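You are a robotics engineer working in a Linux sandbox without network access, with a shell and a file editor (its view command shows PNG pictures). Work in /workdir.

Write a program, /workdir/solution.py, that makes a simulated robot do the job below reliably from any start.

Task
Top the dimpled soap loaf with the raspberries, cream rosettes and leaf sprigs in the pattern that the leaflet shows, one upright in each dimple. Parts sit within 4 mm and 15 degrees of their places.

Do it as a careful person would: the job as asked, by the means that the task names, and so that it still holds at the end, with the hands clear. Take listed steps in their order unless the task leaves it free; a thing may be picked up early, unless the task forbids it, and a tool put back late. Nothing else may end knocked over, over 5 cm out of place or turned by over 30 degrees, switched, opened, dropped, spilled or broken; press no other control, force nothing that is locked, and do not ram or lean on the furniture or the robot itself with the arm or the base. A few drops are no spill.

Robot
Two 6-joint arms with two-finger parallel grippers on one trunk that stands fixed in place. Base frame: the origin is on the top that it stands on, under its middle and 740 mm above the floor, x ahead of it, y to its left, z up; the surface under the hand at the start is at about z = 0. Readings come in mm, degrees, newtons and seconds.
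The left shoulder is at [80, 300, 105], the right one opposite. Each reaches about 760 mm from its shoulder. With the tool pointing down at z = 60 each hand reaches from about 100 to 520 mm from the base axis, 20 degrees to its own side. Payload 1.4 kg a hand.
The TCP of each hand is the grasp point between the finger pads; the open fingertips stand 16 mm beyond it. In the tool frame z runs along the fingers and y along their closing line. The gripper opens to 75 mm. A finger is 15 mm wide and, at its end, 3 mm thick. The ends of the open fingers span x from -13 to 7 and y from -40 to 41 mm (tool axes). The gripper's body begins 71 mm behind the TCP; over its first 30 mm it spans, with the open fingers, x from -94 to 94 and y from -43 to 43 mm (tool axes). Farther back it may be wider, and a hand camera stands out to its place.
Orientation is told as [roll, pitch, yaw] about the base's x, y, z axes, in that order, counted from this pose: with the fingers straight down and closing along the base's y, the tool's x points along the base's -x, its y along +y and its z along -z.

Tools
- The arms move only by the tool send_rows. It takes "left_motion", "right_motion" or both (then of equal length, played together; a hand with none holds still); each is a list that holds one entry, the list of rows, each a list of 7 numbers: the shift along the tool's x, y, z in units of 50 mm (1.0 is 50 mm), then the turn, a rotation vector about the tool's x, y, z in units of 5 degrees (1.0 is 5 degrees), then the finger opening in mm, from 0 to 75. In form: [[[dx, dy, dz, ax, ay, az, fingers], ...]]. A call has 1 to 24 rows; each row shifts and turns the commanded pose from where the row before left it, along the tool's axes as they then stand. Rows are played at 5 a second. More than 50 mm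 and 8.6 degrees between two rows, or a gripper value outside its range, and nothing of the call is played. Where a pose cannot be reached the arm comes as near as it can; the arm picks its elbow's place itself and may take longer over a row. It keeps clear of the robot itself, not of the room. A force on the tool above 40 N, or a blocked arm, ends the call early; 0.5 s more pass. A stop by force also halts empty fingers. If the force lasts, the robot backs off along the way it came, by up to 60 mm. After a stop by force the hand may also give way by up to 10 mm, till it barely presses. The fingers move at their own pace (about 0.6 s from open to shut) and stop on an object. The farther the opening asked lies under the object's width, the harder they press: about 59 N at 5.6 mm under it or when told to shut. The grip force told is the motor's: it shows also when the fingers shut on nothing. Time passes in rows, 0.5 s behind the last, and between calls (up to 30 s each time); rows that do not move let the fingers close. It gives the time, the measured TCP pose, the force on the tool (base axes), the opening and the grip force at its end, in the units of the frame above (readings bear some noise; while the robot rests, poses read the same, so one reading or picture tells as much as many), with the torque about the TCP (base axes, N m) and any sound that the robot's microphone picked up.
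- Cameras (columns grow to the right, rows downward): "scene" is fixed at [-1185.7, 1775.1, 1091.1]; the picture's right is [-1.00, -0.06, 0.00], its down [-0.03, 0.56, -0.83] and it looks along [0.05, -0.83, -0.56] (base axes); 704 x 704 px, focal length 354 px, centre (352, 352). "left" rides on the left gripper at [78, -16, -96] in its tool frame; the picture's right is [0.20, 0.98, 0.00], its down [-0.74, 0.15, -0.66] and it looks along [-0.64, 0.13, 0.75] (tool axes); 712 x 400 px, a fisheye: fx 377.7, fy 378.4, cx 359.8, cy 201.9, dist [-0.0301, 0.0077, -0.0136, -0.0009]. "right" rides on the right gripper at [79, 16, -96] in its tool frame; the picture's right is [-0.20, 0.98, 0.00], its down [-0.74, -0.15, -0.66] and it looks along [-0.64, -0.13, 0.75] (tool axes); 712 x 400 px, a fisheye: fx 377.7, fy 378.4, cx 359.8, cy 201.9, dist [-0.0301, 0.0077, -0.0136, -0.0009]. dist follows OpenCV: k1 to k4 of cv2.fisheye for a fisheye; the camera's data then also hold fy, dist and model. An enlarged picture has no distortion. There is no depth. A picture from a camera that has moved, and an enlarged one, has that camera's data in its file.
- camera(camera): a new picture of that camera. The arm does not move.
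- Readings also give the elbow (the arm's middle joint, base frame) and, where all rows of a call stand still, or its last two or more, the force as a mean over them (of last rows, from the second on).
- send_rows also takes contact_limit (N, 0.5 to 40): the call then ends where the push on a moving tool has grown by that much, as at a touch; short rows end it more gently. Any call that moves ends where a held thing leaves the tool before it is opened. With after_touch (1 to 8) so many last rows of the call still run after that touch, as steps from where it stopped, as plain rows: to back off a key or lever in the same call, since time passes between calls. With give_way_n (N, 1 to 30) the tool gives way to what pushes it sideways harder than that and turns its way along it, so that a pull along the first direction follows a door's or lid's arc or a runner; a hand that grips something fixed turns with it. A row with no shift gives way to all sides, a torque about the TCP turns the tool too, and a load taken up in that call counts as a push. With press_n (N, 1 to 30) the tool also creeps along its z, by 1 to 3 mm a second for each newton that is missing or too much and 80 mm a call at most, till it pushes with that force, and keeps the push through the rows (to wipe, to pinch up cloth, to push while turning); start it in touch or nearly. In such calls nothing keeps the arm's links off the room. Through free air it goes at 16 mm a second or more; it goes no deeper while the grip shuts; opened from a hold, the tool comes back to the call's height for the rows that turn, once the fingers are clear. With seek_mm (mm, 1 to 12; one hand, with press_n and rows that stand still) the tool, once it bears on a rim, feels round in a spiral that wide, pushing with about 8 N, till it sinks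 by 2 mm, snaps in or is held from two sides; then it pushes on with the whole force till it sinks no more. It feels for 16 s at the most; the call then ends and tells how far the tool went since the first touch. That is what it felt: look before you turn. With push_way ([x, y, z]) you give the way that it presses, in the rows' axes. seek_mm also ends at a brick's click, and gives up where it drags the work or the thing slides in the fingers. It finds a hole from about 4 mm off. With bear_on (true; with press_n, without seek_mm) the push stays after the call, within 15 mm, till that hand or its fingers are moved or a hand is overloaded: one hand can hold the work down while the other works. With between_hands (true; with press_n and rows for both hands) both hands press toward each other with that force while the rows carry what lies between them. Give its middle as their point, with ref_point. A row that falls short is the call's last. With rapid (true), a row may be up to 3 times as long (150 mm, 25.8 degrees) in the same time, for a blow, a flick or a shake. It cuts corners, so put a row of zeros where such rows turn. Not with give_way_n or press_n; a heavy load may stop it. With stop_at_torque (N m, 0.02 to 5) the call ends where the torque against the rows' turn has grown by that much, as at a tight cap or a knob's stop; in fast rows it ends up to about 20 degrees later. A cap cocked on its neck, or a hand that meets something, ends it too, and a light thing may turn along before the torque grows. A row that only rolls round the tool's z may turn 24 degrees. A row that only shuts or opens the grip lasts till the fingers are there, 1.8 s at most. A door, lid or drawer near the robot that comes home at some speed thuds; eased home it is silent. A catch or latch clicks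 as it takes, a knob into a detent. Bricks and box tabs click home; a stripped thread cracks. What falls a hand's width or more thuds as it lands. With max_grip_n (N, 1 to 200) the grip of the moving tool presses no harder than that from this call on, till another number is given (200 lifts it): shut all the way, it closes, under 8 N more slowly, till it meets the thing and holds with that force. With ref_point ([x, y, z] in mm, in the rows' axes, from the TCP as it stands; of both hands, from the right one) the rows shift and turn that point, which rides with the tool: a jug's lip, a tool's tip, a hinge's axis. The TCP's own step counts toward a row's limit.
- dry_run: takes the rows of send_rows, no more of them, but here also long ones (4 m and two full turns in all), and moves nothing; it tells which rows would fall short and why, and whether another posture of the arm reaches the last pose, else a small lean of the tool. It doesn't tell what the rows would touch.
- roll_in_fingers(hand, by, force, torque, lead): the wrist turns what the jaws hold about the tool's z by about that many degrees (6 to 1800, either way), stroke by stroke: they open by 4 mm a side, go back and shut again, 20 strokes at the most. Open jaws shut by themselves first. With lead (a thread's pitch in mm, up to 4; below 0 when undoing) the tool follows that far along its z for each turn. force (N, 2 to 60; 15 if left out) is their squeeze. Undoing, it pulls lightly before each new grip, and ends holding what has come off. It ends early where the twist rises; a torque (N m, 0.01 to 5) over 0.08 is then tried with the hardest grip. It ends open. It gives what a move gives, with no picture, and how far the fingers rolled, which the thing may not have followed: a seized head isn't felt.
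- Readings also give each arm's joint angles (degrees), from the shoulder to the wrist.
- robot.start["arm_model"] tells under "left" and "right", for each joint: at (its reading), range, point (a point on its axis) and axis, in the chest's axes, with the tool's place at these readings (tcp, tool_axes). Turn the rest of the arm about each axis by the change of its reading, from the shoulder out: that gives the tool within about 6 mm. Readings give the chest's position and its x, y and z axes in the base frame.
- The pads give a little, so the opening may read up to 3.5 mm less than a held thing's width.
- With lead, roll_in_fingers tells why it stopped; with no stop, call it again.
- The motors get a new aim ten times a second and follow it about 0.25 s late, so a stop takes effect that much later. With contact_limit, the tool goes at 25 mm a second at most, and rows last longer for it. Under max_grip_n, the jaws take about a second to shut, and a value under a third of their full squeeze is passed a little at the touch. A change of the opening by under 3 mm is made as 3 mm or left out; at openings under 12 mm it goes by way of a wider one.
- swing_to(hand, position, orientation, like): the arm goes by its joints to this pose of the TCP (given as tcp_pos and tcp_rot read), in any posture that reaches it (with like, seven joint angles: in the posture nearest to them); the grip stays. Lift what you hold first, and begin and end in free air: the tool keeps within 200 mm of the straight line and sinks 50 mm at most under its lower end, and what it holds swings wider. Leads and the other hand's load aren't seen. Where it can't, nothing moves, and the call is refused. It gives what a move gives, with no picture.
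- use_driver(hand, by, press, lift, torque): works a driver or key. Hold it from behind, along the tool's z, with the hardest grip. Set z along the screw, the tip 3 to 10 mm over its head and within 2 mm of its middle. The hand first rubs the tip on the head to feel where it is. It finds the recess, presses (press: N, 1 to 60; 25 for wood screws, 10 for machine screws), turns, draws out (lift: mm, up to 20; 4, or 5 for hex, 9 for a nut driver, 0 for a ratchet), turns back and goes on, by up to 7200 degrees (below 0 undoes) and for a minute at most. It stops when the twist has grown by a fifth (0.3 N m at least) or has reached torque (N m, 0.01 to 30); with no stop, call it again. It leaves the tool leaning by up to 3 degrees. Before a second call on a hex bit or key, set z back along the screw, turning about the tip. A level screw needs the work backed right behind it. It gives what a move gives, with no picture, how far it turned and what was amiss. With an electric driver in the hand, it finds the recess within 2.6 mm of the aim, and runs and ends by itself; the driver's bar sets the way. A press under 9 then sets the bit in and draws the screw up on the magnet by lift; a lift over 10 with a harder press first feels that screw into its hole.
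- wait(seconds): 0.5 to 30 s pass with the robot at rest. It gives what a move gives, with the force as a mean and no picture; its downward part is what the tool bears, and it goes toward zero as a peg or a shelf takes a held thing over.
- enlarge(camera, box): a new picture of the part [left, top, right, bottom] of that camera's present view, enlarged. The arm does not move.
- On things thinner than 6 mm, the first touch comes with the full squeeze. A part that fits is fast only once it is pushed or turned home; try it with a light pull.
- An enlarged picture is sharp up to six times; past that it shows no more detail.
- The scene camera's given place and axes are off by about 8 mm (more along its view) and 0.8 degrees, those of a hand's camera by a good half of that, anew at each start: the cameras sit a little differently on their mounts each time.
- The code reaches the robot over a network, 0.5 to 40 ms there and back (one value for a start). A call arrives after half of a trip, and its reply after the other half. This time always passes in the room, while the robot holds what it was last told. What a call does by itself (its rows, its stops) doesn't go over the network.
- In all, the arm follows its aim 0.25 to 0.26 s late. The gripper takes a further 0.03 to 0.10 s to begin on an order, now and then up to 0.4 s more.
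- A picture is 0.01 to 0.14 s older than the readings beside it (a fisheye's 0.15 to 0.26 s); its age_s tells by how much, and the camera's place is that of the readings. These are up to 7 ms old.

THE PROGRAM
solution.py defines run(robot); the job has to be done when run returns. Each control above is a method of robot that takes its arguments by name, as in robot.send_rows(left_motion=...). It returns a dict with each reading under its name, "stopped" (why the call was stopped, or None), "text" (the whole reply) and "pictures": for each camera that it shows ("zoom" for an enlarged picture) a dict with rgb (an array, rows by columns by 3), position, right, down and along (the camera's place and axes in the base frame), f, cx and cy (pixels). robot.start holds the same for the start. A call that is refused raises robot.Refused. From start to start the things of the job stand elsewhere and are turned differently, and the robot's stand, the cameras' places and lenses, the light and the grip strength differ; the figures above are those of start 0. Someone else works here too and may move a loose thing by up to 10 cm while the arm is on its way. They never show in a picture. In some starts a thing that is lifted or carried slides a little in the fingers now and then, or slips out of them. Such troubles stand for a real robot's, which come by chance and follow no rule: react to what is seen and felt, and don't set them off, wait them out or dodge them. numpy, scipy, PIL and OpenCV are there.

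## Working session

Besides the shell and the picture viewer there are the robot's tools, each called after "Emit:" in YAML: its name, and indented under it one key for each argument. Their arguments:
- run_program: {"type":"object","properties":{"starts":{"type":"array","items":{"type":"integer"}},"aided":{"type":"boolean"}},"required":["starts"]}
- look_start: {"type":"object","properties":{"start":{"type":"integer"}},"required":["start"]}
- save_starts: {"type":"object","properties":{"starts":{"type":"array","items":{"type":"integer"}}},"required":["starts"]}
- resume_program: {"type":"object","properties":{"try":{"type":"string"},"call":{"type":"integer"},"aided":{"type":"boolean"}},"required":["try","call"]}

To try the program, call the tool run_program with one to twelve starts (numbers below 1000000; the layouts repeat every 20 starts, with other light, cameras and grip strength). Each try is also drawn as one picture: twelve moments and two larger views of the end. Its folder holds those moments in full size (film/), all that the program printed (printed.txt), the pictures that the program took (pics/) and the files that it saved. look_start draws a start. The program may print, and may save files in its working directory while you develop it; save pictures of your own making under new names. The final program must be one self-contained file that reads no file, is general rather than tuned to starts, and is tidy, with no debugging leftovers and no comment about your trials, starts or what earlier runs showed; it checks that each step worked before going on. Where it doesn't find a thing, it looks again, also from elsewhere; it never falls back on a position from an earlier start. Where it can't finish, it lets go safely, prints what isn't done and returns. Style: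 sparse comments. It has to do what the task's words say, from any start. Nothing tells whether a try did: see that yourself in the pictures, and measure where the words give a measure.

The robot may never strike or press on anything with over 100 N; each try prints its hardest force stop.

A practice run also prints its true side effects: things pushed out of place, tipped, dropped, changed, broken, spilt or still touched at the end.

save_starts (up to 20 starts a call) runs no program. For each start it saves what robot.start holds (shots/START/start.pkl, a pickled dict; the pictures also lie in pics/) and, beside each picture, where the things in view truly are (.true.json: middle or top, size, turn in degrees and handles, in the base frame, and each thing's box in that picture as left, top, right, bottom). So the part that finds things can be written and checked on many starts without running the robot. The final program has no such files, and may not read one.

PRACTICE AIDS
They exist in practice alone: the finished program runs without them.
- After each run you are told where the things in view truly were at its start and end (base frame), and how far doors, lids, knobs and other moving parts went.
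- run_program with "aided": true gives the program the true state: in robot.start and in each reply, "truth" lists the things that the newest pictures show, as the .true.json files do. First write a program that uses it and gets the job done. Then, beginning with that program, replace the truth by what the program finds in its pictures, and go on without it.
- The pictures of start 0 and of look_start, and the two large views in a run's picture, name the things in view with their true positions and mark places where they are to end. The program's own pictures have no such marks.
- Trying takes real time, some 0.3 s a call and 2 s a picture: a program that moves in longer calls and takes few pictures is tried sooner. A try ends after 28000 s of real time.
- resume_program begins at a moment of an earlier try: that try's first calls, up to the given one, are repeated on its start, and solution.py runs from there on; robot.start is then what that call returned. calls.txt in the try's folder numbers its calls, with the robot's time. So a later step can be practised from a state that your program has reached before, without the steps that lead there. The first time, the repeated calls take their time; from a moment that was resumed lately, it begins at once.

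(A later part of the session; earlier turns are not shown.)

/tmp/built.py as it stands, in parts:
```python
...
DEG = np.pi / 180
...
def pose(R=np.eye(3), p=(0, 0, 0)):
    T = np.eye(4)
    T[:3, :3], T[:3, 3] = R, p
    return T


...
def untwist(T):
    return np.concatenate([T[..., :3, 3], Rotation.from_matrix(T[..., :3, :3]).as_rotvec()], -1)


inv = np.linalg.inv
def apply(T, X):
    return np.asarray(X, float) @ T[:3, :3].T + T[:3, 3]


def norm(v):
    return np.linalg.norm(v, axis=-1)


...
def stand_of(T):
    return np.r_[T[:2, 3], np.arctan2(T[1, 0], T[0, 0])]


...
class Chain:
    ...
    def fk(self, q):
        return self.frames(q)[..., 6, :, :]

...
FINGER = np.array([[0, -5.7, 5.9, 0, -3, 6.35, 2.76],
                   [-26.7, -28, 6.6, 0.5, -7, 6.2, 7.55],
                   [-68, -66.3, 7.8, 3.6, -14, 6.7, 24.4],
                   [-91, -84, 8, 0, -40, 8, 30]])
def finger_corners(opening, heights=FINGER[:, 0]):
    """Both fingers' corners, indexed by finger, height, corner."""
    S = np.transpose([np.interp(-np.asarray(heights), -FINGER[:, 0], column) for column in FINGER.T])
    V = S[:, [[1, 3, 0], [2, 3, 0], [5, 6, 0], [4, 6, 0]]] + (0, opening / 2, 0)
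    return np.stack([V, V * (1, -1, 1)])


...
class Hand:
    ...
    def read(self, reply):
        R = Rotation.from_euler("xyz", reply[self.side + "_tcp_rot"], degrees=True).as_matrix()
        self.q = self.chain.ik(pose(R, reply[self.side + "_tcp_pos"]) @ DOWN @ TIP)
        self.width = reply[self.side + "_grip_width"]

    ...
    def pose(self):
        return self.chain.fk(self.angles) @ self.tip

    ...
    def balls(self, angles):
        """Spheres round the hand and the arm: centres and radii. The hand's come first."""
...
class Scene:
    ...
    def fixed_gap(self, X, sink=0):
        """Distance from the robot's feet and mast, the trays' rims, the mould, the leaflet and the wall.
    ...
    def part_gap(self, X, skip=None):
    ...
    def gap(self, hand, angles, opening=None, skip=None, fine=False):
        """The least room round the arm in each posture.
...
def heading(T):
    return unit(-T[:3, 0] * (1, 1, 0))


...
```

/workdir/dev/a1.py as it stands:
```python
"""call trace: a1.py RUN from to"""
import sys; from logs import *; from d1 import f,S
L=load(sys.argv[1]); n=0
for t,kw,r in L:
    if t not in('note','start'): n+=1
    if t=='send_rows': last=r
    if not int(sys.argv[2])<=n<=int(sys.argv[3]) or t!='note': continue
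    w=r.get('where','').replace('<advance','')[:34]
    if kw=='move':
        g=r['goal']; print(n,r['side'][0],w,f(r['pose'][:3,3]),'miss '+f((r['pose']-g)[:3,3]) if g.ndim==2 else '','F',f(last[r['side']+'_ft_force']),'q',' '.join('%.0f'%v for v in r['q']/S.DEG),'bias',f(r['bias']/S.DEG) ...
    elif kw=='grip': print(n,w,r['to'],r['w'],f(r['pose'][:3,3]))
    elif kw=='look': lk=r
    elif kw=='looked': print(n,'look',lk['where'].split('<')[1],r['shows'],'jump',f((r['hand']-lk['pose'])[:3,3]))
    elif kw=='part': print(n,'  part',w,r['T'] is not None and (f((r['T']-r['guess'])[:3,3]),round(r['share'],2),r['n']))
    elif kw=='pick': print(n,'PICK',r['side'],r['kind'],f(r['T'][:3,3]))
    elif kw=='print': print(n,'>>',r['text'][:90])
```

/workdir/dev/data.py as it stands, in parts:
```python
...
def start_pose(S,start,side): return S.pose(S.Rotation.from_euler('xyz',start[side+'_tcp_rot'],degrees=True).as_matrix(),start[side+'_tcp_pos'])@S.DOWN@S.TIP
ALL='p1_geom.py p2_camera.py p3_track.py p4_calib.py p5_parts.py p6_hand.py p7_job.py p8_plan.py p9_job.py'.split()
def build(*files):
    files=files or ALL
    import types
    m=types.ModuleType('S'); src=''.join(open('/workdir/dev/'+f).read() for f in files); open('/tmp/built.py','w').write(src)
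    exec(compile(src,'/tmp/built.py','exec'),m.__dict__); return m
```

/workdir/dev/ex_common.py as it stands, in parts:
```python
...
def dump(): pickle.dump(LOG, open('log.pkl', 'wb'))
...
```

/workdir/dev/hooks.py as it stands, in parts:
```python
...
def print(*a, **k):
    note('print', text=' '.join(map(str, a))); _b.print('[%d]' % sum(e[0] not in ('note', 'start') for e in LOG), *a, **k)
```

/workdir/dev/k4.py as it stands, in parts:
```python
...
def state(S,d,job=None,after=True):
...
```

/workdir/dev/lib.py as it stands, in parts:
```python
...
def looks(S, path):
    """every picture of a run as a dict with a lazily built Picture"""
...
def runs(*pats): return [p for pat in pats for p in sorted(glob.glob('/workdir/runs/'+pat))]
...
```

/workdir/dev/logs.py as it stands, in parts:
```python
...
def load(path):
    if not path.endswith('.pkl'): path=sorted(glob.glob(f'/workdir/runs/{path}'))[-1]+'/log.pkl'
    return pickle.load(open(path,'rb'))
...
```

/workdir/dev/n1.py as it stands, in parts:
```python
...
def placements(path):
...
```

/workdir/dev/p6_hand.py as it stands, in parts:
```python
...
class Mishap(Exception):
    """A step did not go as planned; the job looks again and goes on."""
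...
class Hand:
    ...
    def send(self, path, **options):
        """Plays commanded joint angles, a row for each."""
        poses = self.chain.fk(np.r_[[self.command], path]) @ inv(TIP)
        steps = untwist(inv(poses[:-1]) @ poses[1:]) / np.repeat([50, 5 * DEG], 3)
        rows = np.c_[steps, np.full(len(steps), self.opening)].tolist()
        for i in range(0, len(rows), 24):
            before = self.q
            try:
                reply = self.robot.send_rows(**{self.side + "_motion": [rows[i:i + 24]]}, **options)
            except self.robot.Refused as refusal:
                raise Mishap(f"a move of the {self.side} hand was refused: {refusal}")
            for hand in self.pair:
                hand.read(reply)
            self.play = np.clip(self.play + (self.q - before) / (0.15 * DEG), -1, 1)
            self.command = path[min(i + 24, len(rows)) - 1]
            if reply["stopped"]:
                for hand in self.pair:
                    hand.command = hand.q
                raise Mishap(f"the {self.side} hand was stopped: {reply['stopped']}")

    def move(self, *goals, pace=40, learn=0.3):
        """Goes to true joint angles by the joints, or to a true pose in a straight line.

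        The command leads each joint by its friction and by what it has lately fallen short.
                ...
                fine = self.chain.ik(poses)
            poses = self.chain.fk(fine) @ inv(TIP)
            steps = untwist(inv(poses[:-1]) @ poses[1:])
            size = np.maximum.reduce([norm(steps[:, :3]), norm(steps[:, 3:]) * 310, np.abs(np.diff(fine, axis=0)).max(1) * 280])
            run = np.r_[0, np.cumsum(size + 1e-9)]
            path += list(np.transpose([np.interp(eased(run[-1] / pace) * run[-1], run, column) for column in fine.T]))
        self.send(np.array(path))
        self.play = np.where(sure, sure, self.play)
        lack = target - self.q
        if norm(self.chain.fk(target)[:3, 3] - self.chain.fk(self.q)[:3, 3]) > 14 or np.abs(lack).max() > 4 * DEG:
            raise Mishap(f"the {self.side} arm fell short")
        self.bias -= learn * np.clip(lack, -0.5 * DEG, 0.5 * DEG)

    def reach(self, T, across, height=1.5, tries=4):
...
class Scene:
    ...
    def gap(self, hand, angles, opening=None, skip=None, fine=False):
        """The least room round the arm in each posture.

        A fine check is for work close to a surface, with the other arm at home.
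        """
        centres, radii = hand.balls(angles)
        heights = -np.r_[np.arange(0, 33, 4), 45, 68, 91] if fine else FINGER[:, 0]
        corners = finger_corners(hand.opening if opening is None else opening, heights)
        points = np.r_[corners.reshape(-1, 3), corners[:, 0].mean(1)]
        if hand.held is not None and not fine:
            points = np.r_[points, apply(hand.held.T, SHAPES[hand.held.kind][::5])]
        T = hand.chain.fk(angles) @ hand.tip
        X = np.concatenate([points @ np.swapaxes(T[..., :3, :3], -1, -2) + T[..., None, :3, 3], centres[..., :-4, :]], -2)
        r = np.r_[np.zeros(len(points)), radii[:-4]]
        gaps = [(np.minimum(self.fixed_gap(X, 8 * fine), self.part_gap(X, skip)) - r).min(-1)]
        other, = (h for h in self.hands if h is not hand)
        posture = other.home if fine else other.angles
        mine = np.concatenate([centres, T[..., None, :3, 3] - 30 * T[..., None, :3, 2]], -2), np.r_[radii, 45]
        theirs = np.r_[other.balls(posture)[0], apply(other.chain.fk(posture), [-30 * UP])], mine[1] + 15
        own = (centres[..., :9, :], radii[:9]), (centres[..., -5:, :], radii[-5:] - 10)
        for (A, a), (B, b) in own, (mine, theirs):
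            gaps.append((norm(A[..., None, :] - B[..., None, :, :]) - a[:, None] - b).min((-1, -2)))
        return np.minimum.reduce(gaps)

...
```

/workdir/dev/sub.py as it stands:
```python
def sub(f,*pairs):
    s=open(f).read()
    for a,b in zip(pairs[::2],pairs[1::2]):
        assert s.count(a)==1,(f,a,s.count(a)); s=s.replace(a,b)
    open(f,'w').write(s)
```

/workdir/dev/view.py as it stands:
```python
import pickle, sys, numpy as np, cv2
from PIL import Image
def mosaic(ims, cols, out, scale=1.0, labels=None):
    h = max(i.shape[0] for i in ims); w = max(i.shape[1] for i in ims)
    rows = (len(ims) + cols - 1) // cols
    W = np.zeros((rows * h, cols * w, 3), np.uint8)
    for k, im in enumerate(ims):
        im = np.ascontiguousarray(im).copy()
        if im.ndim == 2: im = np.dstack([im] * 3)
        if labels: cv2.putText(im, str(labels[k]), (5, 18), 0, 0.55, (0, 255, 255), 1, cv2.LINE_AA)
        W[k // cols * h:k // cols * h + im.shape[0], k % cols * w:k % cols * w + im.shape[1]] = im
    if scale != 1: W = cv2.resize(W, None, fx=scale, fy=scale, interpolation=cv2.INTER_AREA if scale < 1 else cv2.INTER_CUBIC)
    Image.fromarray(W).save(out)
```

```bash
cd /workdir/dev; cat > x.py <<'E'
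from sub import sub
sub('p6_hand.py',
'''                raise Mishap(f"the {self.side} hand was stopped: {reply['stopped']}")
''','''                raise Mishap(f"the {self.side} hand was stopped: {reply['stopped']}")
            if "out of reach" in reply["text"]:
                self.command = self.q
                raise Mishap(f"the {self.side} arm can't follow its path")
''',
'''        lack = target - self.q
        if norm(self.chain.fk(target)[:3, 3] - self.chain.fk(self.q)[:3, 3]) > 14 or np.abs(lack).max() > 4 * DEG:
            raise Mishap(f"the {self.side} arm fell short")
        self.bias -= learn * np.clip(lack, -0.5 * DEG, 0.5 * DEG)
''','''        miss = untwist(inv(self.chain.fk(target)) @ self.chain.fk(self.q))
        if norm(miss[:3]) > 14 or norm(miss[3:]) > 4 * DEG:
            self.command = self.q if goals[-1].ndim == 1 else self.command
            raise Mishap(f"the {self.side} arm fell short")
        self.bias -= learn * np.clip(target - self.q, -0.5 * DEG, 0.5 * DEG)
''',
'''        own = (centres[..., :9, :], radii[:9]), (centres[..., -5:, :], radii[-5:] - 10)
''','''        own = (X[..., :len(points) + 9, :], r[:len(points) + 9]), (centres[..., -5:, :], radii[-5:] - 10)
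''')
E
python x.py; python k1.py ../runs/018_start47 600 800; python a1.py ../runs/018_start47 640 652 | cut -c1-150; cat k2.py
```

```text
608 >> forced drop of leaf sprig at [ 307. -140.  123.]
618  examined L (281 -148 10) -> (280 -146 9) t101 y174 kept 3 true (283 -149 9) t100
642 pick r L (280 -146 9) t101 y174 tilt 20
651 >> the right arm fell short
659  examined L (279 -145 9) -> (281 -148 9) t101 y178 kept 3 true (283 -149 9) t100
659 pick r L (281 -148 9) t101 y178 tilt 20
666 >> the right arm fell short
674  examined L (281 -145 9) -> (281 -148 9) t101 y177 kept 3 true (283 -149 9) t100
674 pick r L (281 -148 9) t101 y177 tilt 20
681 >> the right arm fell short
689  examined L (280 -145 9) -> (281 -147 9) t101 y168 kept 3 true (283 -149 9) t100
689 pick r L (281 -147 9) t101 y168 tilt -10
702   to (370 -340 0)
716  examined L (370 -340 10) -> (373 -340 9) t101 y-140 kept 3 true (378 -343 10) t90
716 pick r L (373 -340 9) t101 y-140 tilt -34
730   to (410 -380 0)
746  examined L (410 -380 10) -> (410 -380 10) t0 y-72 kept 3 true (418 -382 13) t0
746 pick r L (410 -380 10) t0 y-72 tilt 20
640 place 26.4 26.4 (220.2 21.7 79.2)
641 r place (220.4 21.9 112.1) miss ( 0.1  0.2  0.9) F ( 0.6 -1.0 -1.3) q 63 19 66 84 5 24 bias (-0.0  0.3 -0.1  0.1  0.1 -0.1)
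642 look place ['loaf'] jump (-0.2 -0.2  0.3)
642   part locate<place ('(-1.2 -0.3  0.0)', np.float64(0.89), 87)
642 PICK right 2 (290.1 -147.4 11.1)
643 r travel<approach<pick (280.4 -144.0 120.0)  F ( 0.8 -0.6  2.0) q 32 -6 93 80 -16 -56 bias ( 0.1  0.3 -0.2  0.0  0.1  0.1)
644 approach<pick 36 36.4 (280.7 -143.8 120.2)
645 look approach ['loaf'] jump ( 0.0  0.2  1.6)
645   part locate<approach<pick False
646 r reach<approach<pick (280.6 -147.1 43.9) miss ( 0.3 -0.7  1.5) F (-0.5 -1.1  0.2) q 31 -4 109 62 -16 -57 bias ( 0.1  0.2 -0.2  0.1  0.1 -0.0)
647 look approach ['tray1'] jump ( 0.1 -0.4 -0.8)
647   part locate<approach<pick ('(-1.1  0.5 -0.0)', np.float64(0.81), 83)
648 r reach<approach<pick (278.2 -146.2 31.4) miss (-1.1 -0.8  1.1) F ( 0.2 -1.2  3.0) q 32 -4 112 59 -16 -56 bias ( 0.0  0.1 -0.2  0.3  0.1 -0.1)
649 r reach<approach<pick (278.1 -146.2 31.4) miss (-1.2 -0.8  1.0) F (-0.5 -2.2  1.8) q 32 -4 112 59 -16 -56 bias ( 0.0 -0.0 -0.2  0.5  0.1 -0.1)
650 r reach<approach<pick (279.0 -146.0 31.4) miss (-0.3 -0.6  1.0) F (-0.2 -1.1  2.4) q 32 -4 112 59 -16 -56 bias (-0.0 -0.1 -0.2  0.5  0.1 -0.2)
651 >> the right arm fell short
652 r survey<examine<examine_suspects (289.1 -152.3 98.8)  F ( 0.1  0.6  0.1) q 47 -2 96 84 7 -98 bias (-0.0  0.0 -0.2  0.4  0.1 -0.2)
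"""crops round a point with the outline of a given pose: k2.py RUN n:x,y,z ..."""
from lib import *
from view import mosaic
import sys
S=build(); Ls=looks(S,runs(sys.argv[1])[0]); ims=[]; labs=[]
for a in sys.argv[3:]:
    ns,c=a.split(':'); c=np.array(eval(c),float); lo,hi=map(int,(ns+'-'+ns).split('-')[:2])
    for d in Ls:
        if lo<=d['n']<=hi:
            r=[r for k,r in d['after'] if k=='looked'][0]; p=d['pic'](); p.put(r['hand']); rgb=d['rgb'].copy()
            draw(rgb,p,c+14*S.circle(8)); u=p.project(c); w=int(sys.argv[2])
            ims.append(cv2.getRectSubPix(rgb,(w,w),tuple(map(float,u)))); labs.append('%d %s'%(d['n'],''.join(s[0]+s[-1] for s in r['shows'])))
mosaic(ims,6,'../pics/v.png',200/w,labs)
```

```bash
cd /workdir/dev; cat > x.py <<'E'
from k4 import *
S=build(); D=looks(S,'../runs/018_start47'); L=load('../runs/018_start47/log.pkl')
calls=[e for e in L if e[0] not in('note','start')]
for n,m in((647,651),(664,666),(679,681)):
    d=[d for d in D if d['n']==n][0]; job,hand,p=state(S,d); sc=job.scene
    hand.errors=d['errors']; hand.q=d['q']; hand.play=d['play']; hand.tip=S.inv(hand.chain.fk(hand.angles))@p.hand
    hand.read(calls[m-1][2]); T=hand.pose
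    H=-np.arange(0,92,2.); C=S.finger_corners(36,H); t=np.linspace(0,1,15)[:,None]
    P=(C[:,:,2,None]*t+C[:,:,3,None]*(1-t)).reshape(-1,3); g=sc.fixed_gap(S.apply(T,P),8)
    c,r=hand.balls(hand.angles); gb=np.minimum(sc.fixed_gap(c[:-4],8),sc.part_gap(c[:-4]))-r[:-4]
    print(n,T[:3,3],'model %.1f'%sc.gap(hand,hand.angles,36,T[:3,3],True),'dense %.1f'%g.min(),P[g.argmin()],S.apply(S.inv(sc.loaf.T)@T,P[g.argmin()]),'balls %.1f'%gb.min(),gb.argmin())
E
python x.py
```

```text
647 [ 284.6 -148.4   21.9] model 0.1 dense 12.3 [  6.3 -20.8   0.0] [-217.0    4.4   20.3] balls 12.7 3
664 [ 283.8 -146.5   20.3] model 4.5 dense 10.6 [  6.3  20.8   0.0] [-202.1   42.9   17.9] balls 11.4 3
679 [ 280.5 -146.0   21.7] model 3.1 dense 12.1 [  6.3  20.8   0.0] [-200.9   45.9   19.4] balls 13.0 3
```

```bash
cd /workdir/dev; cat > x.py <<'E'
from k4 import *
S=build(); D=looks(S,'../runs/018_start47'); L=load('../runs/018_start47/log.pkl')
calls=[e for e in L if e[0] not in('note','start')]
for n,m in((647,651),(664,666),(679,681)):
    d=[d for d in D if d['n']==n][0]; job,hand,p=state(S,d); sc=job.scene
    hand.errors=d['errors']; hand.q=d['q']; hand.play=d['play']; hand.tip=S.inv(hand.chain.fk(hand.angles))@p.hand
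    r=calls[m-1][2]; hand.read(r); T=hand.pose
    H=-np.arange(0,92,2.); C=S.finger_corners(36,H); t=np.linspace(0,1,15)[:,None,None]
    P=(C[:,:,None]*t+np.roll(C,1,2)[:,:,None]*(1-t)).reshape(-1,3); X=S.apply(T,P); g=sc.fixed_gap(X,8)
    F=np.array(r['right_ft_force']); M=np.array(r['right_moment'])*1000; tcp=S.apply(T,(0,0,-16)); r0=np.cross(F,M)/(F@F)
    print(n,'dense %.1f'%g.min(),P[g.argmin()],S.apply(S.inv(sc.loaf.T),X[g.argmin()]),'F',F,'M',M)
    for z in(20,50,82,100):
        Y=tcp+r0+F*(z-(tcp+r0)[2])/F[2]; print('     ',Y,'tool',S.apply(S.inv(T),Y),'loaf',S.apply(S.inv(sc.loaf.T),Y))
print(S.stand_of(sc.loaf.T),[S.stand_of(t.T) for t in sc.trays])
E
python x.py; python k2.py 018_start47 400 645-647:281,-148,9 653-658:281,-148,9
```

```text
647 dense 2.8 [-47.8  20.1 -48.0] [-168.6   29.8   82.8] F [ 0.2 -7.6 15.1] M [ 880.0  580.0  200.0]
      [247.2 -87.0  20.0] tool [-53.8  43.2  20.4] loaf [-133.4   38.0   20.0]
      [ 247.6 -102.1   50.0] tool [-50.0  40.6 -12.8] loaf [-147.8   42.2   50.0]
      [ 248.0 -118.2   82.0] tool [-45.9  37.8 -48.3] loaf [-163.3   46.8   82.0]
      [ 248.2 -127.2  100.0] tool [-43.5  36.2 -68.3] loaf [-172.0   49.3  100.0]
664 dense 2.9 [-47.8  20.1 -48.0] [-168.9   34.8   81.6] F [ 1.8 -6.0 13.0] M [ 710.0  590.0  240.0]
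      [234.7 -90.9  20.0] tool [-55.4  45.1  20.2] loaf [-133.3   51.2   20.0]
      [ 238.8 -104.7   50.0] tool [-52.5  41.6 -12.8] loaf [-147.7   51.4   50.0]
      [ 243.3 -119.5   82.0] tool [-49.4  37.9 -48.0] loaf [-163.2   51.7   82.0]
      [ 245.8 -127.8  100.0] tool [-47.7  35.9 -67.8] loaf [-171.8   51.9  100.0]
679 dense 2.0 [-47.8  20.1 -48.0] [-167.5   37.9   83.0] F [ 0.2 -6.2 13.8] M [ 670.0  570.0  210.0]
      [240.3 -95.3  20.0] tool [-49.9  36.1  19.8] loaf [-139.4   47.2   20.0]
      [ 240.7 -108.8   50.0] tool [-47.6  36.5 -13.0] loaf [-152.3   50.9   50.0]
      [ 241.1 -123.2   82.0] tool [-45.1  36.9 -48.0] loaf [-166.2   54.8   82.0]
      [ 241.4 -131.3  100.0] tool [-43.6  37.2 -67.7] loaf [-173.9   57.1  100.0]
[ 242.6   51.8    1.9] [array([ 224.1,  331.5,    0.1]), array([ 236.2, -242.6,    1.6])]
```

View /workdir/pics/v.png

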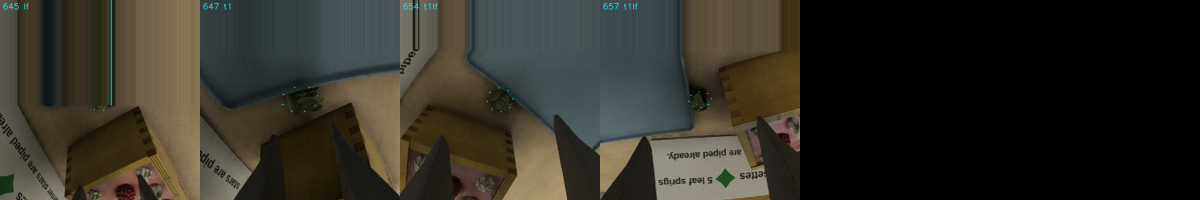

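```bash
cd /workdir/dev; cat > x.py <<'E'
from sub import sub
sub('p6_hand.py',
'''        heights = -np.r_[np.arange(0, 33, 4), 45, 68, 91] if fine else FINGER[:, 0]
''','''        heights = -np.r_[0:33:4, 38:93:6] if fine else FINGER[:, 0]
''',
'''        points = np.r_[corners.reshape(-1, 3), corners[:, 0].mean(1)]
''','''        points = np.r_[corners.reshape(-1, 3), corners[:, 0].mean(1), corners[:, :, ::3].mean(2).reshape(-1, 3)]
''',
'''        r = np.r_[np.zeros(len(points)), radii[:-4]]
''','''        r = np.r_[np.clip(-points[:, 2] / 8 - 3, 0, 4), radii[:-4]]
''')
E
python x.py; cat > n4.py <<'E'
"""unforced placements that perched"""
from n1 import *
def f(v): return '('+' '.join('%.1f'%x for x in np.ravel(v))+')'
for path in runs(*sys.argv[1:]):
    for c in placements(path):
        if c.get('tilt',0)>3 and not c.get('forced'):
            G=c['G']; h=S.heading(G); side=np.cross(S.UP,h); ax=np.array([h,side,S.UP])
            part=c['pose']@c['held']
            print(path[-7:],c['n'],c['side'][0],'RWL'[c['kind']],c['goal'],'t%d'%c['tilt'],'lean %.0f'%(c['lean']/S.DEG),'hand tilt %.0f'%np.degrees(np.arcsin(G[:3,2]@h)),'true off',f(ax@c['off']),'miss',f(ax@(c['pose']-G)[:3,3]),
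              'held',f(c['held'][:3,3]),'picked at',f(c['pick']['T'][:3,3]))
E
python n4.py '018*'; python a1.py ../runs/018_start24 722 744 | cut -c1-140
```

```text
start24 741 r R 10 t12 lean 10 hand tilt 18 true off (-0.8 -1.5 8.0) miss (3.1 -0.2 -0.0) held (2.6 0.1 3.6) picked at (410.0 20.0 0.0)
start24 850 r R 10 t12 lean 10 hand tilt 10 true off (0.8 -0.3 8.0) miss (2.9 0.0 3.8) held (0.5 -1.6 3.5) picked at (410.0 20.0 0.0)
start39 981 l L 9 t17 lean -10 hand tilt 20 true off (1.4 0.0 11.0) miss (0.8 -0.6 3.4) held (2.8 -0.6 6.5) picked at (410.2 25.9 0.0)
start48 560 l W 0 t18 lean -10 hand tilt 30 true off (2.6 -0.2 9.0) miss (-2.3 -0.8 1.9) held (-1.1 -0.1 6.8) picked at (414.8 221.9 0.0)
start52 515 r L 16 t12 lean -10 hand tilt 10 true off (1.0 -0.3 10.0) miss (1.1 -0.2 3.0) held (-0.0 0.0 4.2) picked at (355.4 -405.6 4.0)
722 look place [] jump ( 0.0  0.0  0.0)
722   part locate<place ('(-2.2 -2.2  0.0)', np.float64(0.94), 72)
722 PICK right 0 (410.0 20.0  0.0)
723 r travel<approach<pick (410.2 19.5 116.9)  F ( 1.4  2.4  0.3) q 43 31 51 71 -8 -16 bias (-0.3  0.2  0.1 -0.1  0.1  0.0)
724 approach<pick 29 29.8 (410.7 19.8 116.9)
725 look approach ['loaf'] jump ( 0.6  0.6 -0.4)
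725   part locate<approach<pick False
726 r reach<approach<pick (410.9 21.0 46.1) miss ( 0.9  1.0  4.6) F ( 0.9  0.3  2.3) q 43 30 68 53 -9 -16 bias (-0.2  0.1 -0.1 -0.0  0.1  0.
727 r reach<approach<pick (410.0 19.5 39.4) miss ( 0.0 -0.5 -2.0) F ( 0.0 -0.4  0.2) q 43 30 69 53 -9 -16 bias (-0.2  0.1  0.1 -0.2  0.0 -0.
728 look approach [] jump ( 0.0  0.0  0.0)
728   part locate<approach<pick ('( 0.0  0.0  0.0)', np.float64(0.95), 74)
729 r reach<approach<pick (407.1 16.5 26.9) miss (-0.5 -0.6 -2.6) F (-0.4 -0.2 -1.0) q 43 30 72 50 -9 -16 bias (-0.3  0.2  0.2 -0.2 -0.0  0.
730 r reach<pick (408.3 17.3  5.7) miss ( 0.7  0.3  0.2) F ( 3.3  2.4  1.8) q 43 31 76 45 -9 -16 bias (-0.2  0.2  0.1 -0.2 -0.0  0.1)
731 pick 0 20.1 (408.9 16.9  4.4)
732 look measure_grip [] jump ( 0.0  0.0  0.0)
732   part best_fit<measure_grip<pick ('( 0.7  0.0  0.0)', np.float64(0.66), 41)
732   part best_fit<measure_grip<pick ('(-0.2 -0.0 -0.0)', np.float64(0.82), 39)
732   part best_fit<measure_grip<pick ('(-0.8  0.0 -0.0)', np.float64(0.46), 41)
733 r pick (408.9 17.0 30.1) miss ( 0.0  0.1 -2.2) F (-0.1  0.2 -0.6) q 43 30 71 51 -9 -16 bias (-0.3  0.3  0.1 -0.2 -0.0  0.0)
734 r travel<carry<place (292.4 69.0 121.3)  F (-2.3 -6.6 -3.0) q 60 32 45 87 -10 -36 bias (-0.3  0.2  0.2 -0.3 -0.1  0.0)
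735 look carry ['loaf'] jump (-0.1 -1.1 -0.5)
736 r reach<place (292.3 68.4 90.6) miss (-0.1 -0.4 -0.8) F (-0.2  1.4  0.3) q 60 32 53 80 -10 -36 bias (-0.3  0.3  0.2 -0.3 -0.0 -0.0)
737 look place ['loaf'] jump (-1.8  1.2 -0.5)
737   part best_fit<check_grip<place ('(-0.0 -0.1 -0.2)', np.float64(0.65), 37)
737   part best_fit<check_grip<place ('( 0.1  0.0  0.0)', np.float64(0.79), 42)
737   part best_fit<check_grip<place ('( 0.0  0.0  0.0)', np.float64(0.41), 49)
737   part best_fit<check_grip<place ('(-0.0  0.0  0.0)', np.float64(0.53), 36)
737   part best_fit<check_grip<place ('(-0.0 -0.0 -0.0)', np.float64(0.39), 38)
738 r reach<lower<place (292.4 66.1 83.4) miss (-0.4 -0.4 -1.3) F ( 1.4  0.4  0.4) q 59 31 56 78 -10 -36 bias (-0.2  0.3  0.1 -0.2  0.0 -0.0
739 r lower<place (292.9 67.4 82.1) miss ( 0.3 -0.2  1.2) F ( 0.5  1.3  0.1) q 59 31 56 77 -10 -36 bias (-0.2  0.3  0.1 -0.2  0.0 -0.0)
740 r reach<lower<place (292.0 71.5 81.7) miss (-0.1 -0.0  2.3) F (-0.1 -2.0 -0.9) q 60 32 55 77 -10 -35 bias (-0.2  0.3  0.0 -0.1  0.0  0.0
741 r reach<lower<place (292.2 72.0 79.4) miss ( 0.2  0.4 -0.0) F ( 1.8  2.5  2.3) q 60 31 56 76 -10 -35 bias (-0.3  0.2  0.2 -0.3  0.0  0.0
742 place 26.2 26.0 (292.5 72.3 79.3)
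743 r place (292.6 72.5 111.8) miss ( 0.1  0.2  0.5) F (-2.7 -1.2 -1.5) q 60 32 47 84 -10 -35 bias (-0.3  0.2  0.2 -0.3  0.0 -0.0)
744 look place ['loaf'] jump ( 1.3 -0.8  0.3)
744   part locate<place ('( 1.0  2.4  0.0)', np.float64(0.77), 73)
744 PICK left 2 (170.3 98.2 -0.0)
```

```bash
cd /workdir/dev; cat > x.py <<'E'
from n1 import *
import collections,pickle
R=[]
for path in runs('01[5-8]*'):
    if path[-11:] in('017_start24','017_start26'): continue
    for c in placements(path):
        if c.get('forced') or 'tilt' not in c: continue
        G=c['G']; h=S.heading(G); ax=np.array([h,np.cross(S.UP,h),S.UP]); z=c['pick']['T'][2,3]
        g=c['pick']['grasp']
        R.append(dict(run=path[-11:],n=c['n'],kind=c['kind'],floor='loaf' if z>60 else 'tray' if z>2 else 'table',tilt=round(np.degrees(np.arcsin(G[:3,2]@h))/10)*10,lean=round(c['lean']/S.DEG),perch=c['tilt']>3,miss=ax@(c['pose']-G)[:3,3],
            z=c['pose'][2,3],held=S.apply(S.inv(S.pose(c['held'][:3,:3])),c['held'][:3,3]),at=c['pick']['T'][:3,3]))
pickle.dump(R,open('/tmp/pl.pkl','wb'))
for key in('floor','tilt','lean'),:
    C=collections.defaultdict(list)
    for r in R: C[tuple(r[k] for k in key)].append(r)
    for k in sorted(C): print(k,len(C[k]),'perched',sum(r['perch'] for r in C[k]),'miss z',np.percentile([r['miss'][2] for r in C[k]],[0,10,50,90,100]))
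for r in R:
    if r['floor']=='table': print(r['run'],r['n'],'RWL'[r['kind']],r['tilt'],r['lean'],'PERCH' if r['perch'] else '     ',r['miss'],r['held'],r['at'][:2].round())
E
python x.py
```

```text
('loaf', -10, 10) 1 perched 1 miss z [-0.1 -0.1 -0.1 -0.1 -0.1]
('loaf', 0, 10) 10 perched 1 miss z [-0.4 -0.2  0.2  0.6  1.0]
('loaf', 10, -10) 3 perched 1 miss z [ 0.3  0.4  0.7  0.8  0.8]
('loaf', 10, 10) 8 perched 4 miss z [-0.8 -0.6  0.3  0.9  1.2]
('loaf', 20, -10) 12 perched 4 miss z [-0.2 -0.1  0.4  0.5  0.7]
('loaf', 20, 10) 1 perched 0 miss z [-0.4 -0.4 -0.4 -0.4 -0.4]
('table', -30, 10) 1 perched 0 miss z [ 1.2  1.2  1.2  1.2  1.2]
('table', -10, -10) 1 perched 0 miss z [ 1.0  1.0  1.0  1.0  1.0]
('table', -10, 10) 2 perched 0 miss z [ 0.5  0.5  0.6  0.8  0.8]
('table', 0, 10) 14 perched 0 miss z [-0.3  0.1  0.7  2.1  2.7]
('table', 10, -10) 24 perched 0 miss z [-0.7 -0.1  0.5  1.2  2.2]
('table', 10, 10) 7 perched 1 miss z [-0.1  0.1  0.7  2.3  3.8]
('table', 20, -10) 10 perched 3 miss z [-0.3 -0.1  1.0  2.0  3.4]
('table', 20, 10) 1 perched 1 miss z [-0.0 -0.0 -0.0 -0.0 -0.0]
('table', 30, -10) 2 perched 1 miss z [ 1.9  2.0  2.2  2.4  2.4]
('tray', -30, 10) 1 perched 0 miss z [ 0.2  0.2  0.2  0.2  0.2]
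('tray', -20, 10) 1 perched 0 miss z [ 1.2  1.2  1.2  1.2  1.2]
('tray', -10, 10) 12 perched 1 miss z [-0.3 -0.1  0.7  1.5  1.6]
('tray', 0, -10) 9 perched 0 miss z [-1.0 -0.9  0.1  0.8  1.0]
('tray', 0, 10) 58 perched 1 miss z [-0.4 -0.0  0.5  1.3  1.9]
('tray', 10, -10) 239 perched 10 miss z [-1.0 -0.5  0.2  0.9  5.1]
('tray', 10, 10) 23 perched 0 miss z [-0.8 -0.0  0.2  0.8  1.3]
('tray', 20, -10) 68 perched 1 miss z [-0.9 -0.3  0.5  1.6  2.2]
('tray', 20, 10) 26 perched 0 miss z [-1.1 -0.5  0.1  0.6  1.3]
('tray', 30, -10) 13 perched 0 miss z [-0.7  0.1  0.9  2.3  3.4]
('tray', 40, -10) 3 perched 0 miss z [-0.0  0.1  0.5  1.8  2.1]
/015_start0 102 R 30 -10       [-2.4  0.6  2.4] [ 1.0 -0.7 -3.8] [ 238.0  229.0]
/015_start3 82 R 20 -10       [-2.7  0.2  0.9] [-1.0  0.1 -4.1] [ 274.0  335.0]
/016_start0 736 R -10 -10       [-2.2 -0.1  1.0] [ 0.3 -0.3 -3.9] [ 292.0   43.0]
/016_start0 842 W 0 10       [-0.5  0.2  1.4] [-0.7 -0.0 -4.3] [ 407.0 -178.0]
/016_start0 1269 L 0 10       [ 3.2 -0.3 -0.3] [-4.5 -0.6 -6.9] [ 406.0 -137.0]
/016_start3 455 R 10 -10       [-1.6  0.4  0.5] [-0.2  0.3 -4.1] [ 168.0  381.0]
/016_start8 990 L 10 10       [ 1.4 -0.1 -0.1] [-0.5 -0.4 -8.7] [ 369.0   66.0]
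/016_start8 1262 L -10 10       [ 1.4  0.6  0.8] [ 0.4  0.2 -5.7] [ 329.0 -143.0]
017_start20 471 W 20 -10       [-1.7 -0.2  0.2] [ 1.1  0.0 -6.9] [ 371.0   26.0]
017_start25 381 R 20 -10       [-2.0  0.2  1.1] [-1.1  0.2 -2.4] [ 367.0   59.0]
017_start29 806 R 20 -10 PERCH [ 0.0 -0.4  1.8] [ 0.4  0.2 -4.2] [ 211.0  101.0]
017_start29 858 R 10 -10       [-0.8  0.1  1.9] [-2.2  2.0 -1.8] [172.0 -23.0]
017_start31 286 R 20 -10       [-1.5  0.1  1.7] [-1.0 -0.3 -2.2] [ 388.0   94.0]
017_start33 613 L 20 -10 PERCH [-2.6 -0.6 -0.1] [-0.6  0.6 -5.0] [ 288.0  102.0]
017_start33 822 R 10 10       [ 2.3  0.6  0.7] [-0.2  0.5 -5.1] [172.0 -96.0]
017_start35 364 R 10 -10       [ 0.3 -0.2  2.2] [-0.6 -0.1 -0.7] [166.0 -55.0]
017_start37 102 R 20 -10       [-1.7  0.0 -0.3] [-0.0  0.1 -4.9] [ 235.0  282.0]
017_start37 331 R 10 -10       [-1.7 -0.5  0.6] [-2.3 -0.5 -3.1] [132.0 -54.0]
017_start37 652 L 20 -10       [-2.6 -0.7  0.4] [ 0.6  0.1 -6.1] [ 407.0  385.0]
018_start24 286 R -30 10       [ 1.3  0.3  1.2] [ 0.0  0.0 -4.0] [ 350.0  194.0]
018_start24 619 L 0 10       [ 1.0 -0.8  0.4] [-0.1  0.0 -4.8] [ 369.0 -138.0]
018_start24 741 R 20 10 PERCH [ 3.1 -0.2 -0.0] [ 0.6 -0.1 -4.4] [ 410.0   20.0]
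018_start24 763 L 10 10       [ 3.1 -0.5  0.6] [-3.6  0.5 -7.8] [ 170.0   98.0]
018_start24 850 R 10 10 PERCH [ 2.9  0.0  3.8] [-0.7  1.6 -3.4] [ 410.0   20.0]
018_start26 417 W 0 10       [-0.1 -0.1  1.4] [-2.5 -1.6 -2.9] [ 336.0 -117.0]
018_start26 624 R 0 10       [ 0.9  0.1  0.3] [-0.5 -0.0 -4.0] [ 290.0 -180.0]
018_start26 646 W 10 -10       [-1.9  0.1  0.3] [ 0.5  0.0 -4.2] [ 289.0 -103.0]
018_start26 803 R 0 10       [ 1.8  0.2  0.1] [ 1.7 -0.9 -6.4] [ 330.0   60.0]
018_start33 435 W 10 -10       [-0.9 -0.6 -0.0] [-1.1 -0.7 -4.5] [ 302.0 -184.0]
018_start39 541 W 10 -10       [-2.6  1.1  0.4] [-0.0  0.0 -5.8] [ 170.0 -179.0]
018_start39 814 R 0 10       [ 1.4  0.4  0.4] [-4.0  0.1 -5.1] [ 130.0 -100.0]
018_start39 842 R 10 -10       [-2.4 -0.2  0.6] [ 0.5 -0.1 -4.3] [169.0 -59.0]
018_start39 865 R 10 -10       [-2.7  0.2  0.5] [ 0.3  1.4 -4.6] [408.0 -63.0]
018_start39 886 W 0 10       [ 2.3 -0.2  0.2] [-3.8 -0.0 -6.1] [ 174.0 -138.0]
018_start39 981 L 20 -10 PERCH [ 0.8 -0.6  3.4] [ 1.6  0.6 -6.9] [ 410.0   26.0]
018_start39 1122 R -10 10       [ 2.7  0.4  0.5] [-1.0 -0.5 -3.6] [ 130.0   60.0]
018_start39 1144 L 10 -10       [-3.0  0.5  0.0] [-0.5  0.0 -4.5] [174.0 -60.0]
018_start41 263 R 20 -10       [-0.7 -0.4  1.8] [-0.8 -0.5 -2.5] [ 170.0  100.0]
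018_start41 773 R 10 -10       [-1.8 -1.0  0.7] [-0.7  0.1 -3.0] [370.0 -60.0]
018_start41 796 W 10 10       [-0.5 -0.2  0.2] [-0.1 -0.0 -6.2] [ 130.0   60.0]
018_start43 420 R 10 -10       [-1.8  0.2  0.1] [-1.1 -0.5 -3.5] [210.0 -20.0]
018_start43 512 W 10 -10       [-2.5 -0.6  0.1] [-0.7 -0.0 -3.4] [ 170.0   20.0]
018_start43 637 R 10 -10       [-1.2 -0.1  1.1] [-1.0 -0.2 -2.0] [210.0 -20.0]
018_start43 765 W 10 -10       [-1.3 -0.8  0.8] [ 0.3  0.0 -5.4] [168.0 -62.0]
018_start43 987 R 10 -10       [-2.2  0.1  0.6] [-1.5  0.0 -3.5] [ 170.0  140.0]
018_start45 342 R 10 10       [ 2.8  0.1  1.0] [-3.3 -0.7 -4.6] [ 170.0 -180.0]
018_start47 322 R 0 10       [ 1.0  1.0  0.4] [-1.4 -0.3 -2.0] [ 130.0   20.0]
018_start47 849 R 10 10       [ 2.2 -0.1  1.3] [ 0.8  1.5 -5.3] [ 170.0 -100.0]
018_start48 560 W 30 -10 PERCH [-2.3 -0.8  1.9] [-3.4  0.1 -6.1] [ 415.0  222.0]
018_start48 830 W 0 10       [-0.7 -0.7  0.9] [-1.4  0.1 -4.1] [ 332.0 -219.0]
018_start48 850 W 10 -10       [-1.9  0.8  1.0] [-1.6 -1.9 -4.4] [ 327.0 -145.0]
018_start50 659 L 0 10       [-0.4 -0.4  1.6] [ 0.1 -0.9 -4.7] [ 333.0   57.0]
018_start50 836 R 10 -10       [-0.3 -0.0  1.3] [ 0.3  0.3 -2.9] [ 250.0 -100.0]
018_start50 859 R 10 -10       [-1.6  0.1 -0.1] [-0.2  0.3 -3.0] [249.0 -19.0]
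018_start52 341 R 10 -10       [-2.3 -0.1 -0.7] [ 0.0  0.7 -3.5] [ 411.0 -107.0]
018_start52 644 L 0 10       [-2.1 -0.3  2.7] [-0.4  0.2 -5.3] [ 410.0 -100.0]
018_start52 779 R 10 -10       [ 0.5  0.8  0.4] [-2.9  1.5 -3.0] [ 170.0   20.0]
018_start52 805 W 0 10       [-2.7  0.7  2.0] [ 1.8  0.0 -6.2] [ 410.0 -180.0]
018_start54 527 W 10 -10       [-2.2 -1.0  1.1] [-2.6  1.9 -4.8] [ 330.0  100.0]
018_start54 577 W 10 -10       [-1.7  0.2 -0.7] [-0.9  0.0 -4.2] [ 287.0 -382.0]
018_start54 717 L 10 -10       [-2.0  0.8  0.2] [-0.6 -0.0 -5.0] [332.0 -17.0]
018_start54 820 R 0 10       [ 0.4  0.3  2.1] [ 0.8 -0.6 -6.4] [370.0 -20.0]
```

```bash
cd /workdir/dev; cat > x.py <<'E'
import pickle,numpy as np,collections
np.set_printoptions(precision=1,suppress=True,linewidth=190,floatmode='fixed',sign=' ')
R=pickle.load(open('/tmp/pl.pkl','rb'))
for r in R:
    if r['floor']=='tray' and r['perch']: print(r['run'],r['n'],'RWL'[r['kind']],r['tilt'],r['lean'],r['miss'],r['held'],r['at'][:2].round())
print(collections.Counter(r['run'].strip('/')[:3] for r in R if r['floor']=='tray'))
E
python x.py; python a1.py ../runs/018_start52 497 518 | cut -c1-140 | grep -v "check_grip"; python a1.py ../runs/018_start24 833 852 | cut -c1-140| grep -v "check_grip"
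```

```text
/015_start0 281 W 10 -10 [ 2.3  0.3  1.5] [ 0.2  0.4 -3.8] [ 218.0 -305.0]
015_start12 243 R 10 -10 [ 1.9  0.1  0.6] [-1.0 -0.4 -3.2] [ 371.0  116.0]
/015_start3 257 W 10 -10 [ 1.9 -0.0 -0.6] [-0.5  0.1 -4.6] [ 268.0 -245.0]
/015_start5 288 R 20 -10 [ 2.4 -1.3  1.4] [ 1.2 -0.0 -5.6] [ 180.0   79.0]
/015_start5 311 R 10 -10 [ 1.5 -0.1  0.9] [-0.5  0.3 -2.5] [ 147.0   47.0]
/015_start7 123 R -10 10 [ 4.1 -1.5  1.5] [ 0.2 -0.2 -3.8] [ 178.0  329.0]
/015_start7 177 R 10 -10 [-3.2 -0.7  1.8] [-0.4 -1.6 -5.1] [ 222.0  377.0]
/015_start7 342 W 10 -10 [ 5.2  0.2  2.0] [-0.1  0.2 -4.9] [ 168.0 -242.0]
/015_start7 382 W 0 10 [ 3.8 -0.3  0.2] [-4.0  0.0 -4.9] [ 217.0 -237.0]
/016_start0 396 W 10 -10 [-2.6 -0.0  4.9] [  1.7   0.0 -11.0] [ 218.0 -351.0]
/016_start0 427 W 10 -10 [-2.1  1.6  5.1] [ 2.3 -0.0 -5.6] [ 216.0 -397.0]
/016_start8 803 L 10 -10 [-3.5 -0.2 -0.5] [ 0.8 -0.1 -8.7] [ 300.0 -433.0]
018_start52 515 L 10 -10 [ 1.1 -0.2  3.0] [-0.0 -0.0 -4.2] [ 355.0 -406.0]
Counter({'018': 175, '017': 136, '015': 100, '016': 42})
497 r travel<approach<pick (353.4 -405.0 117.9)  F (-1.5  0.0  0.1) q -18 20 65 95 0 0 bias ( 0.0 -0.1  0.6 -0.2  0.1  0.1)
498 approach<pick 29 29.7 (352.7 -405.4 118.0)
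499 look approach ['tray1'] jump ( 0.9 -0.5  1.1)
499   part locate<approach<pick ('(-0.0 -0.0 -0.0)', np.float64(0.85), 82)
500 r reach<approach<pick (354.8 -405.4 46.3) miss (-0.8 -0.2 -0.0) F ( 0.1 -0.8  0.5) q -18 21 80 79 1 1 bias ( 0.0 -0.0  0.5 -0.1  0.1 -0.
501 look approach ['tray1'] jump (-0.4 -0.4 -0.2)
501   part locate<approach<pick ('( 0.0 -0.0 -0.0)', np.float64(0.99), 85)
502 r reach<approach<pick (354.9 -405.0 36.0) miss (-0.4  0.3  1.7) F (-1.0 -0.5  1.0) q -17 21 82 76 1 1 bias (-0.0 -0.0  0.3  0.1  0.0 -0.
503 r reach<pick (354.9 -405.7 10.7) miss (-0.5 -0.4  0.4) F ( 0.1 -0.8 -0.8) q -17 23 86 71 1 1 bias (-0.1 -0.1  0.3  0.1  0.1 -0.0)
504 pick 0 19.1 (355.1 -405.8  8.4)
505 look measure_grip ['tray1'] jump (-0.4 -0.1 -0.2)
505   part best_fit<measure_grip<pick ('( 4.3 -0.0  0.0)', np.float64(0.65), 37)
505   part best_fit<measure_grip<pick ('( 0.0  0.0 -0.0)', np.float64(0.88), 33)
505   part best_fit<measure_grip<pick ('(-0.7  0.0 -0.0)', np.float64(0.25), 32)
506 r pick (357.4 -407.2 35.1) miss ( 2.6 -1.3 -1.1) F ( 5.3 -1.1 -0.9) q -18 21 82 76 1 1 bias (-0.1 -0.0  0.3 -0.0  0.1 -0.0)
507 r travel<carry<place (300.9 -85.9 118.7)  F (-0.4 -0.5 -1.0) q 44 12 74 84 0 1 bias (-0.0  0.1  0.3  0.0 -0.0  0.1)
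508 look carry ['loaf'] jump (-0.7  0.3  0.6)
509 r reach<place (303.5 -87.5 91.0) miss ( 0.2 -0.2 -0.5) F ( 0.1 -0.5  0.1) q 43 12 81 77 1 1 bias (-0.0  0.0  0.4 -0.1 -0.0  0.1)
510 look place ['loaf'] jump (-0.1  0.1  0.4)
511 r reach<lower<place (305.1 -85.6 86.2) miss ( 0.0  0.2  1.6) F (-0.3  0.4  1.0) q 43 12 82 75 1 1 bias (-0.0 -0.2  0.5 -0.2 -0.1  0.0)
512 r reach<lower<place (305.6 -85.3 84.5) miss ( 0.5  0.5 -0.1) F (-0.4 -0.9  0.1) q 43 13 81 76 1 1 bias (-0.0 -0.0  0.3 -0.1 -0.1 -0.0)
513 r lower<place (305.9 -85.9 83.7) miss ( 1.5  0.5  2.8) F (-2.2 -1.3  0.6) q 43 12 83 74 1 1 bias (-0.0 -0.0  0.3 -0.1 -0.1 -0.0)
514 r reach<lower<place (304.1 -86.2 82.4) miss ( 2.8  2.9  3.0) F ( 1.6  0.1  3.1) q 43 11 84 73 1 1 bias (-0.0 -0.2  0.2 -0.3 -0.1  0.0)
515 r reach<lower<place (304.3 -86.8 82.4) miss ( 3.0  2.3  3.0) F ( 1.8  1.7  2.5) q 43 11 84 73 1 1 bias (-0.1 -0.4  0.1 -0.5 -0.1  0.1)
516 place 25.8 25.7 (304.4 -86.5 82.7)
517 r place (303.4 -87.6 112.8) miss (-1.0 -1.0 -1.9) F ( 0.2  0.9 -1.0) q 43 11 77 81 1 1 bias (-0.0 -0.2  0.1 -0.3 -0.1  0.0)
518 look place ['loaf'] jump ( 0.4  0.1 -1.0)
518   part locate<place False
833 look approach ['loaf'] jump ( 1.1 -0.6 -0.1)
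833   part locate<approach<pick False
834 r reach<approach<pick (410.0 19.9 40.8) miss ( 0.0 -0.1 -0.3) F ( 1.3  1.8  1.6) q 45 37 56 65 -5 -16 bias (-0.2 -0.0  0.4 -0.5 -0.1  0.
835 look approach [] jump ( 0.0  0.0  0.0)
835   part locate<approach<pick ('(-0.0  0.0  0.0)', np.float64(1.0), 72)
836 r reach<approach<pick (413.4 20.2 30.2) miss ( 1.0 -0.2  1.0) F ( 0.1  0.0  1.4) q 44 38 57 64 -5 -16 bias (-0.3 -0.0  0.3 -0.4 -0.1  0.
837 r reach<pick (412.5 20.5  6.1) miss ( 0.1  0.1  1.0) F ( 0.5  0.2  0.4) q 45 39 61 59 -5 -16 bias (-0.3 -0.0  0.2 -0.3 -0.1  0.1)
838 pick 0 18.9 (412.3 20.5  3.4)
839 look measure_grip [] jump ( 0.0  0.0  0.0)
839   part best_fit<measure_grip<pick ('( 1.7  0.0  0.0)', np.float64(0.31), 45)
839   part best_fit<measure_grip<pick ('( 1.8  0.0 -0.0)', np.float64(0.82), 39)
839   part best_fit<measure_grip<pick ('(-2.0  0.0 -0.0)', np.float64(0.74), 39)
840 r pick (412.6 20.3 28.6) miss ( 0.3 -0.2 -2.8) F (-1.5 -1.6 -1.8) q 45 39 56 65 -5 -16 bias (-0.3  0.1  0.1 -0.2 -0.1  0.1)
841 r travel<carry<place (291.3 68.1 118.7)  F ( 1.7  2.4  1.1) q 61 41 31 96 2 4 bias (-0.3  0.0  0.3 -0.4 -0.0  0.1)
842 look carry ['loaf'] jump (-1.4 -0.3  0.3)
843 r reach<place (290.6 68.1 89.9) miss (-0.5 -0.2 -0.8) F ( 0.5  1.4 -0.1) q 61 40 40 89 1 4 bias (-0.3  0.1  0.3 -0.4 -0.2  0.0)
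844 look place ['loaf'] jump (-0.3  0.1 -0.0)
845 r reach<lower<place (289.9 66.3 82.0) miss ( 0.1 -0.0 -2.0) F ( 0.6  1.1  0.5) q 61 39 43 87 2 4 bias (-0.3  0.2  0.2 -0.3 -0.2  0.0)
846 r reach<lower<place (289.9 66.3 82.0) miss ( 0.1 -0.0 -2.0) F (-0.2  1.0 -0.4) q 61 39 43 87 2 4 bias (-0.3  0.4  0.0 -0.2 -0.1  0.0)
847 r reach<lower<place (289.9 66.7 83.0) miss ( 0.1  0.4 -1.0) F ( 2.8  6.1  2.6) q 61 39 43 87 2 4 bias (-0.3  0.6 -0.1 -0.1 -0.2  0.0)
848 r lower<place (290.0 66.8 80.5) miss (-0.3 -0.4  0.3) F ( 0.2  1.3  1.6) q 61 39 44 86 2 4 bias (-0.3  0.6 -0.1 -0.1 -0.2  0.0)
849 r reach<lower<place (292.6 70.7 82.7) miss ( 0.1  0.2  3.9) F (-1.0 -1.9  0.0) q 61 40 42 86 2 4 bias (-0.3  0.4 -0.1 -0.1 -0.1  0.0)
850 r reach<lower<place (292.6 70.8 82.6) miss ( 0.1  0.2  3.8) F ( 1.5  1.0  2.0) q 61 40 42 86 2 4 bias (-0.3  0.2 -0.1 -0.1 -0.1  0.0)
851 place 25.9 25.7 (292.9 70.2 81.4)
852 r place (292.9 70.1 112.8) miss ( 0.1 -0.1 -0.6) F (-2.0 -4.5 -2.6) q 61 42 31 95 2 4 bias (-0.3  0.1  0.0 -0.2 -0.1  0.0)
```

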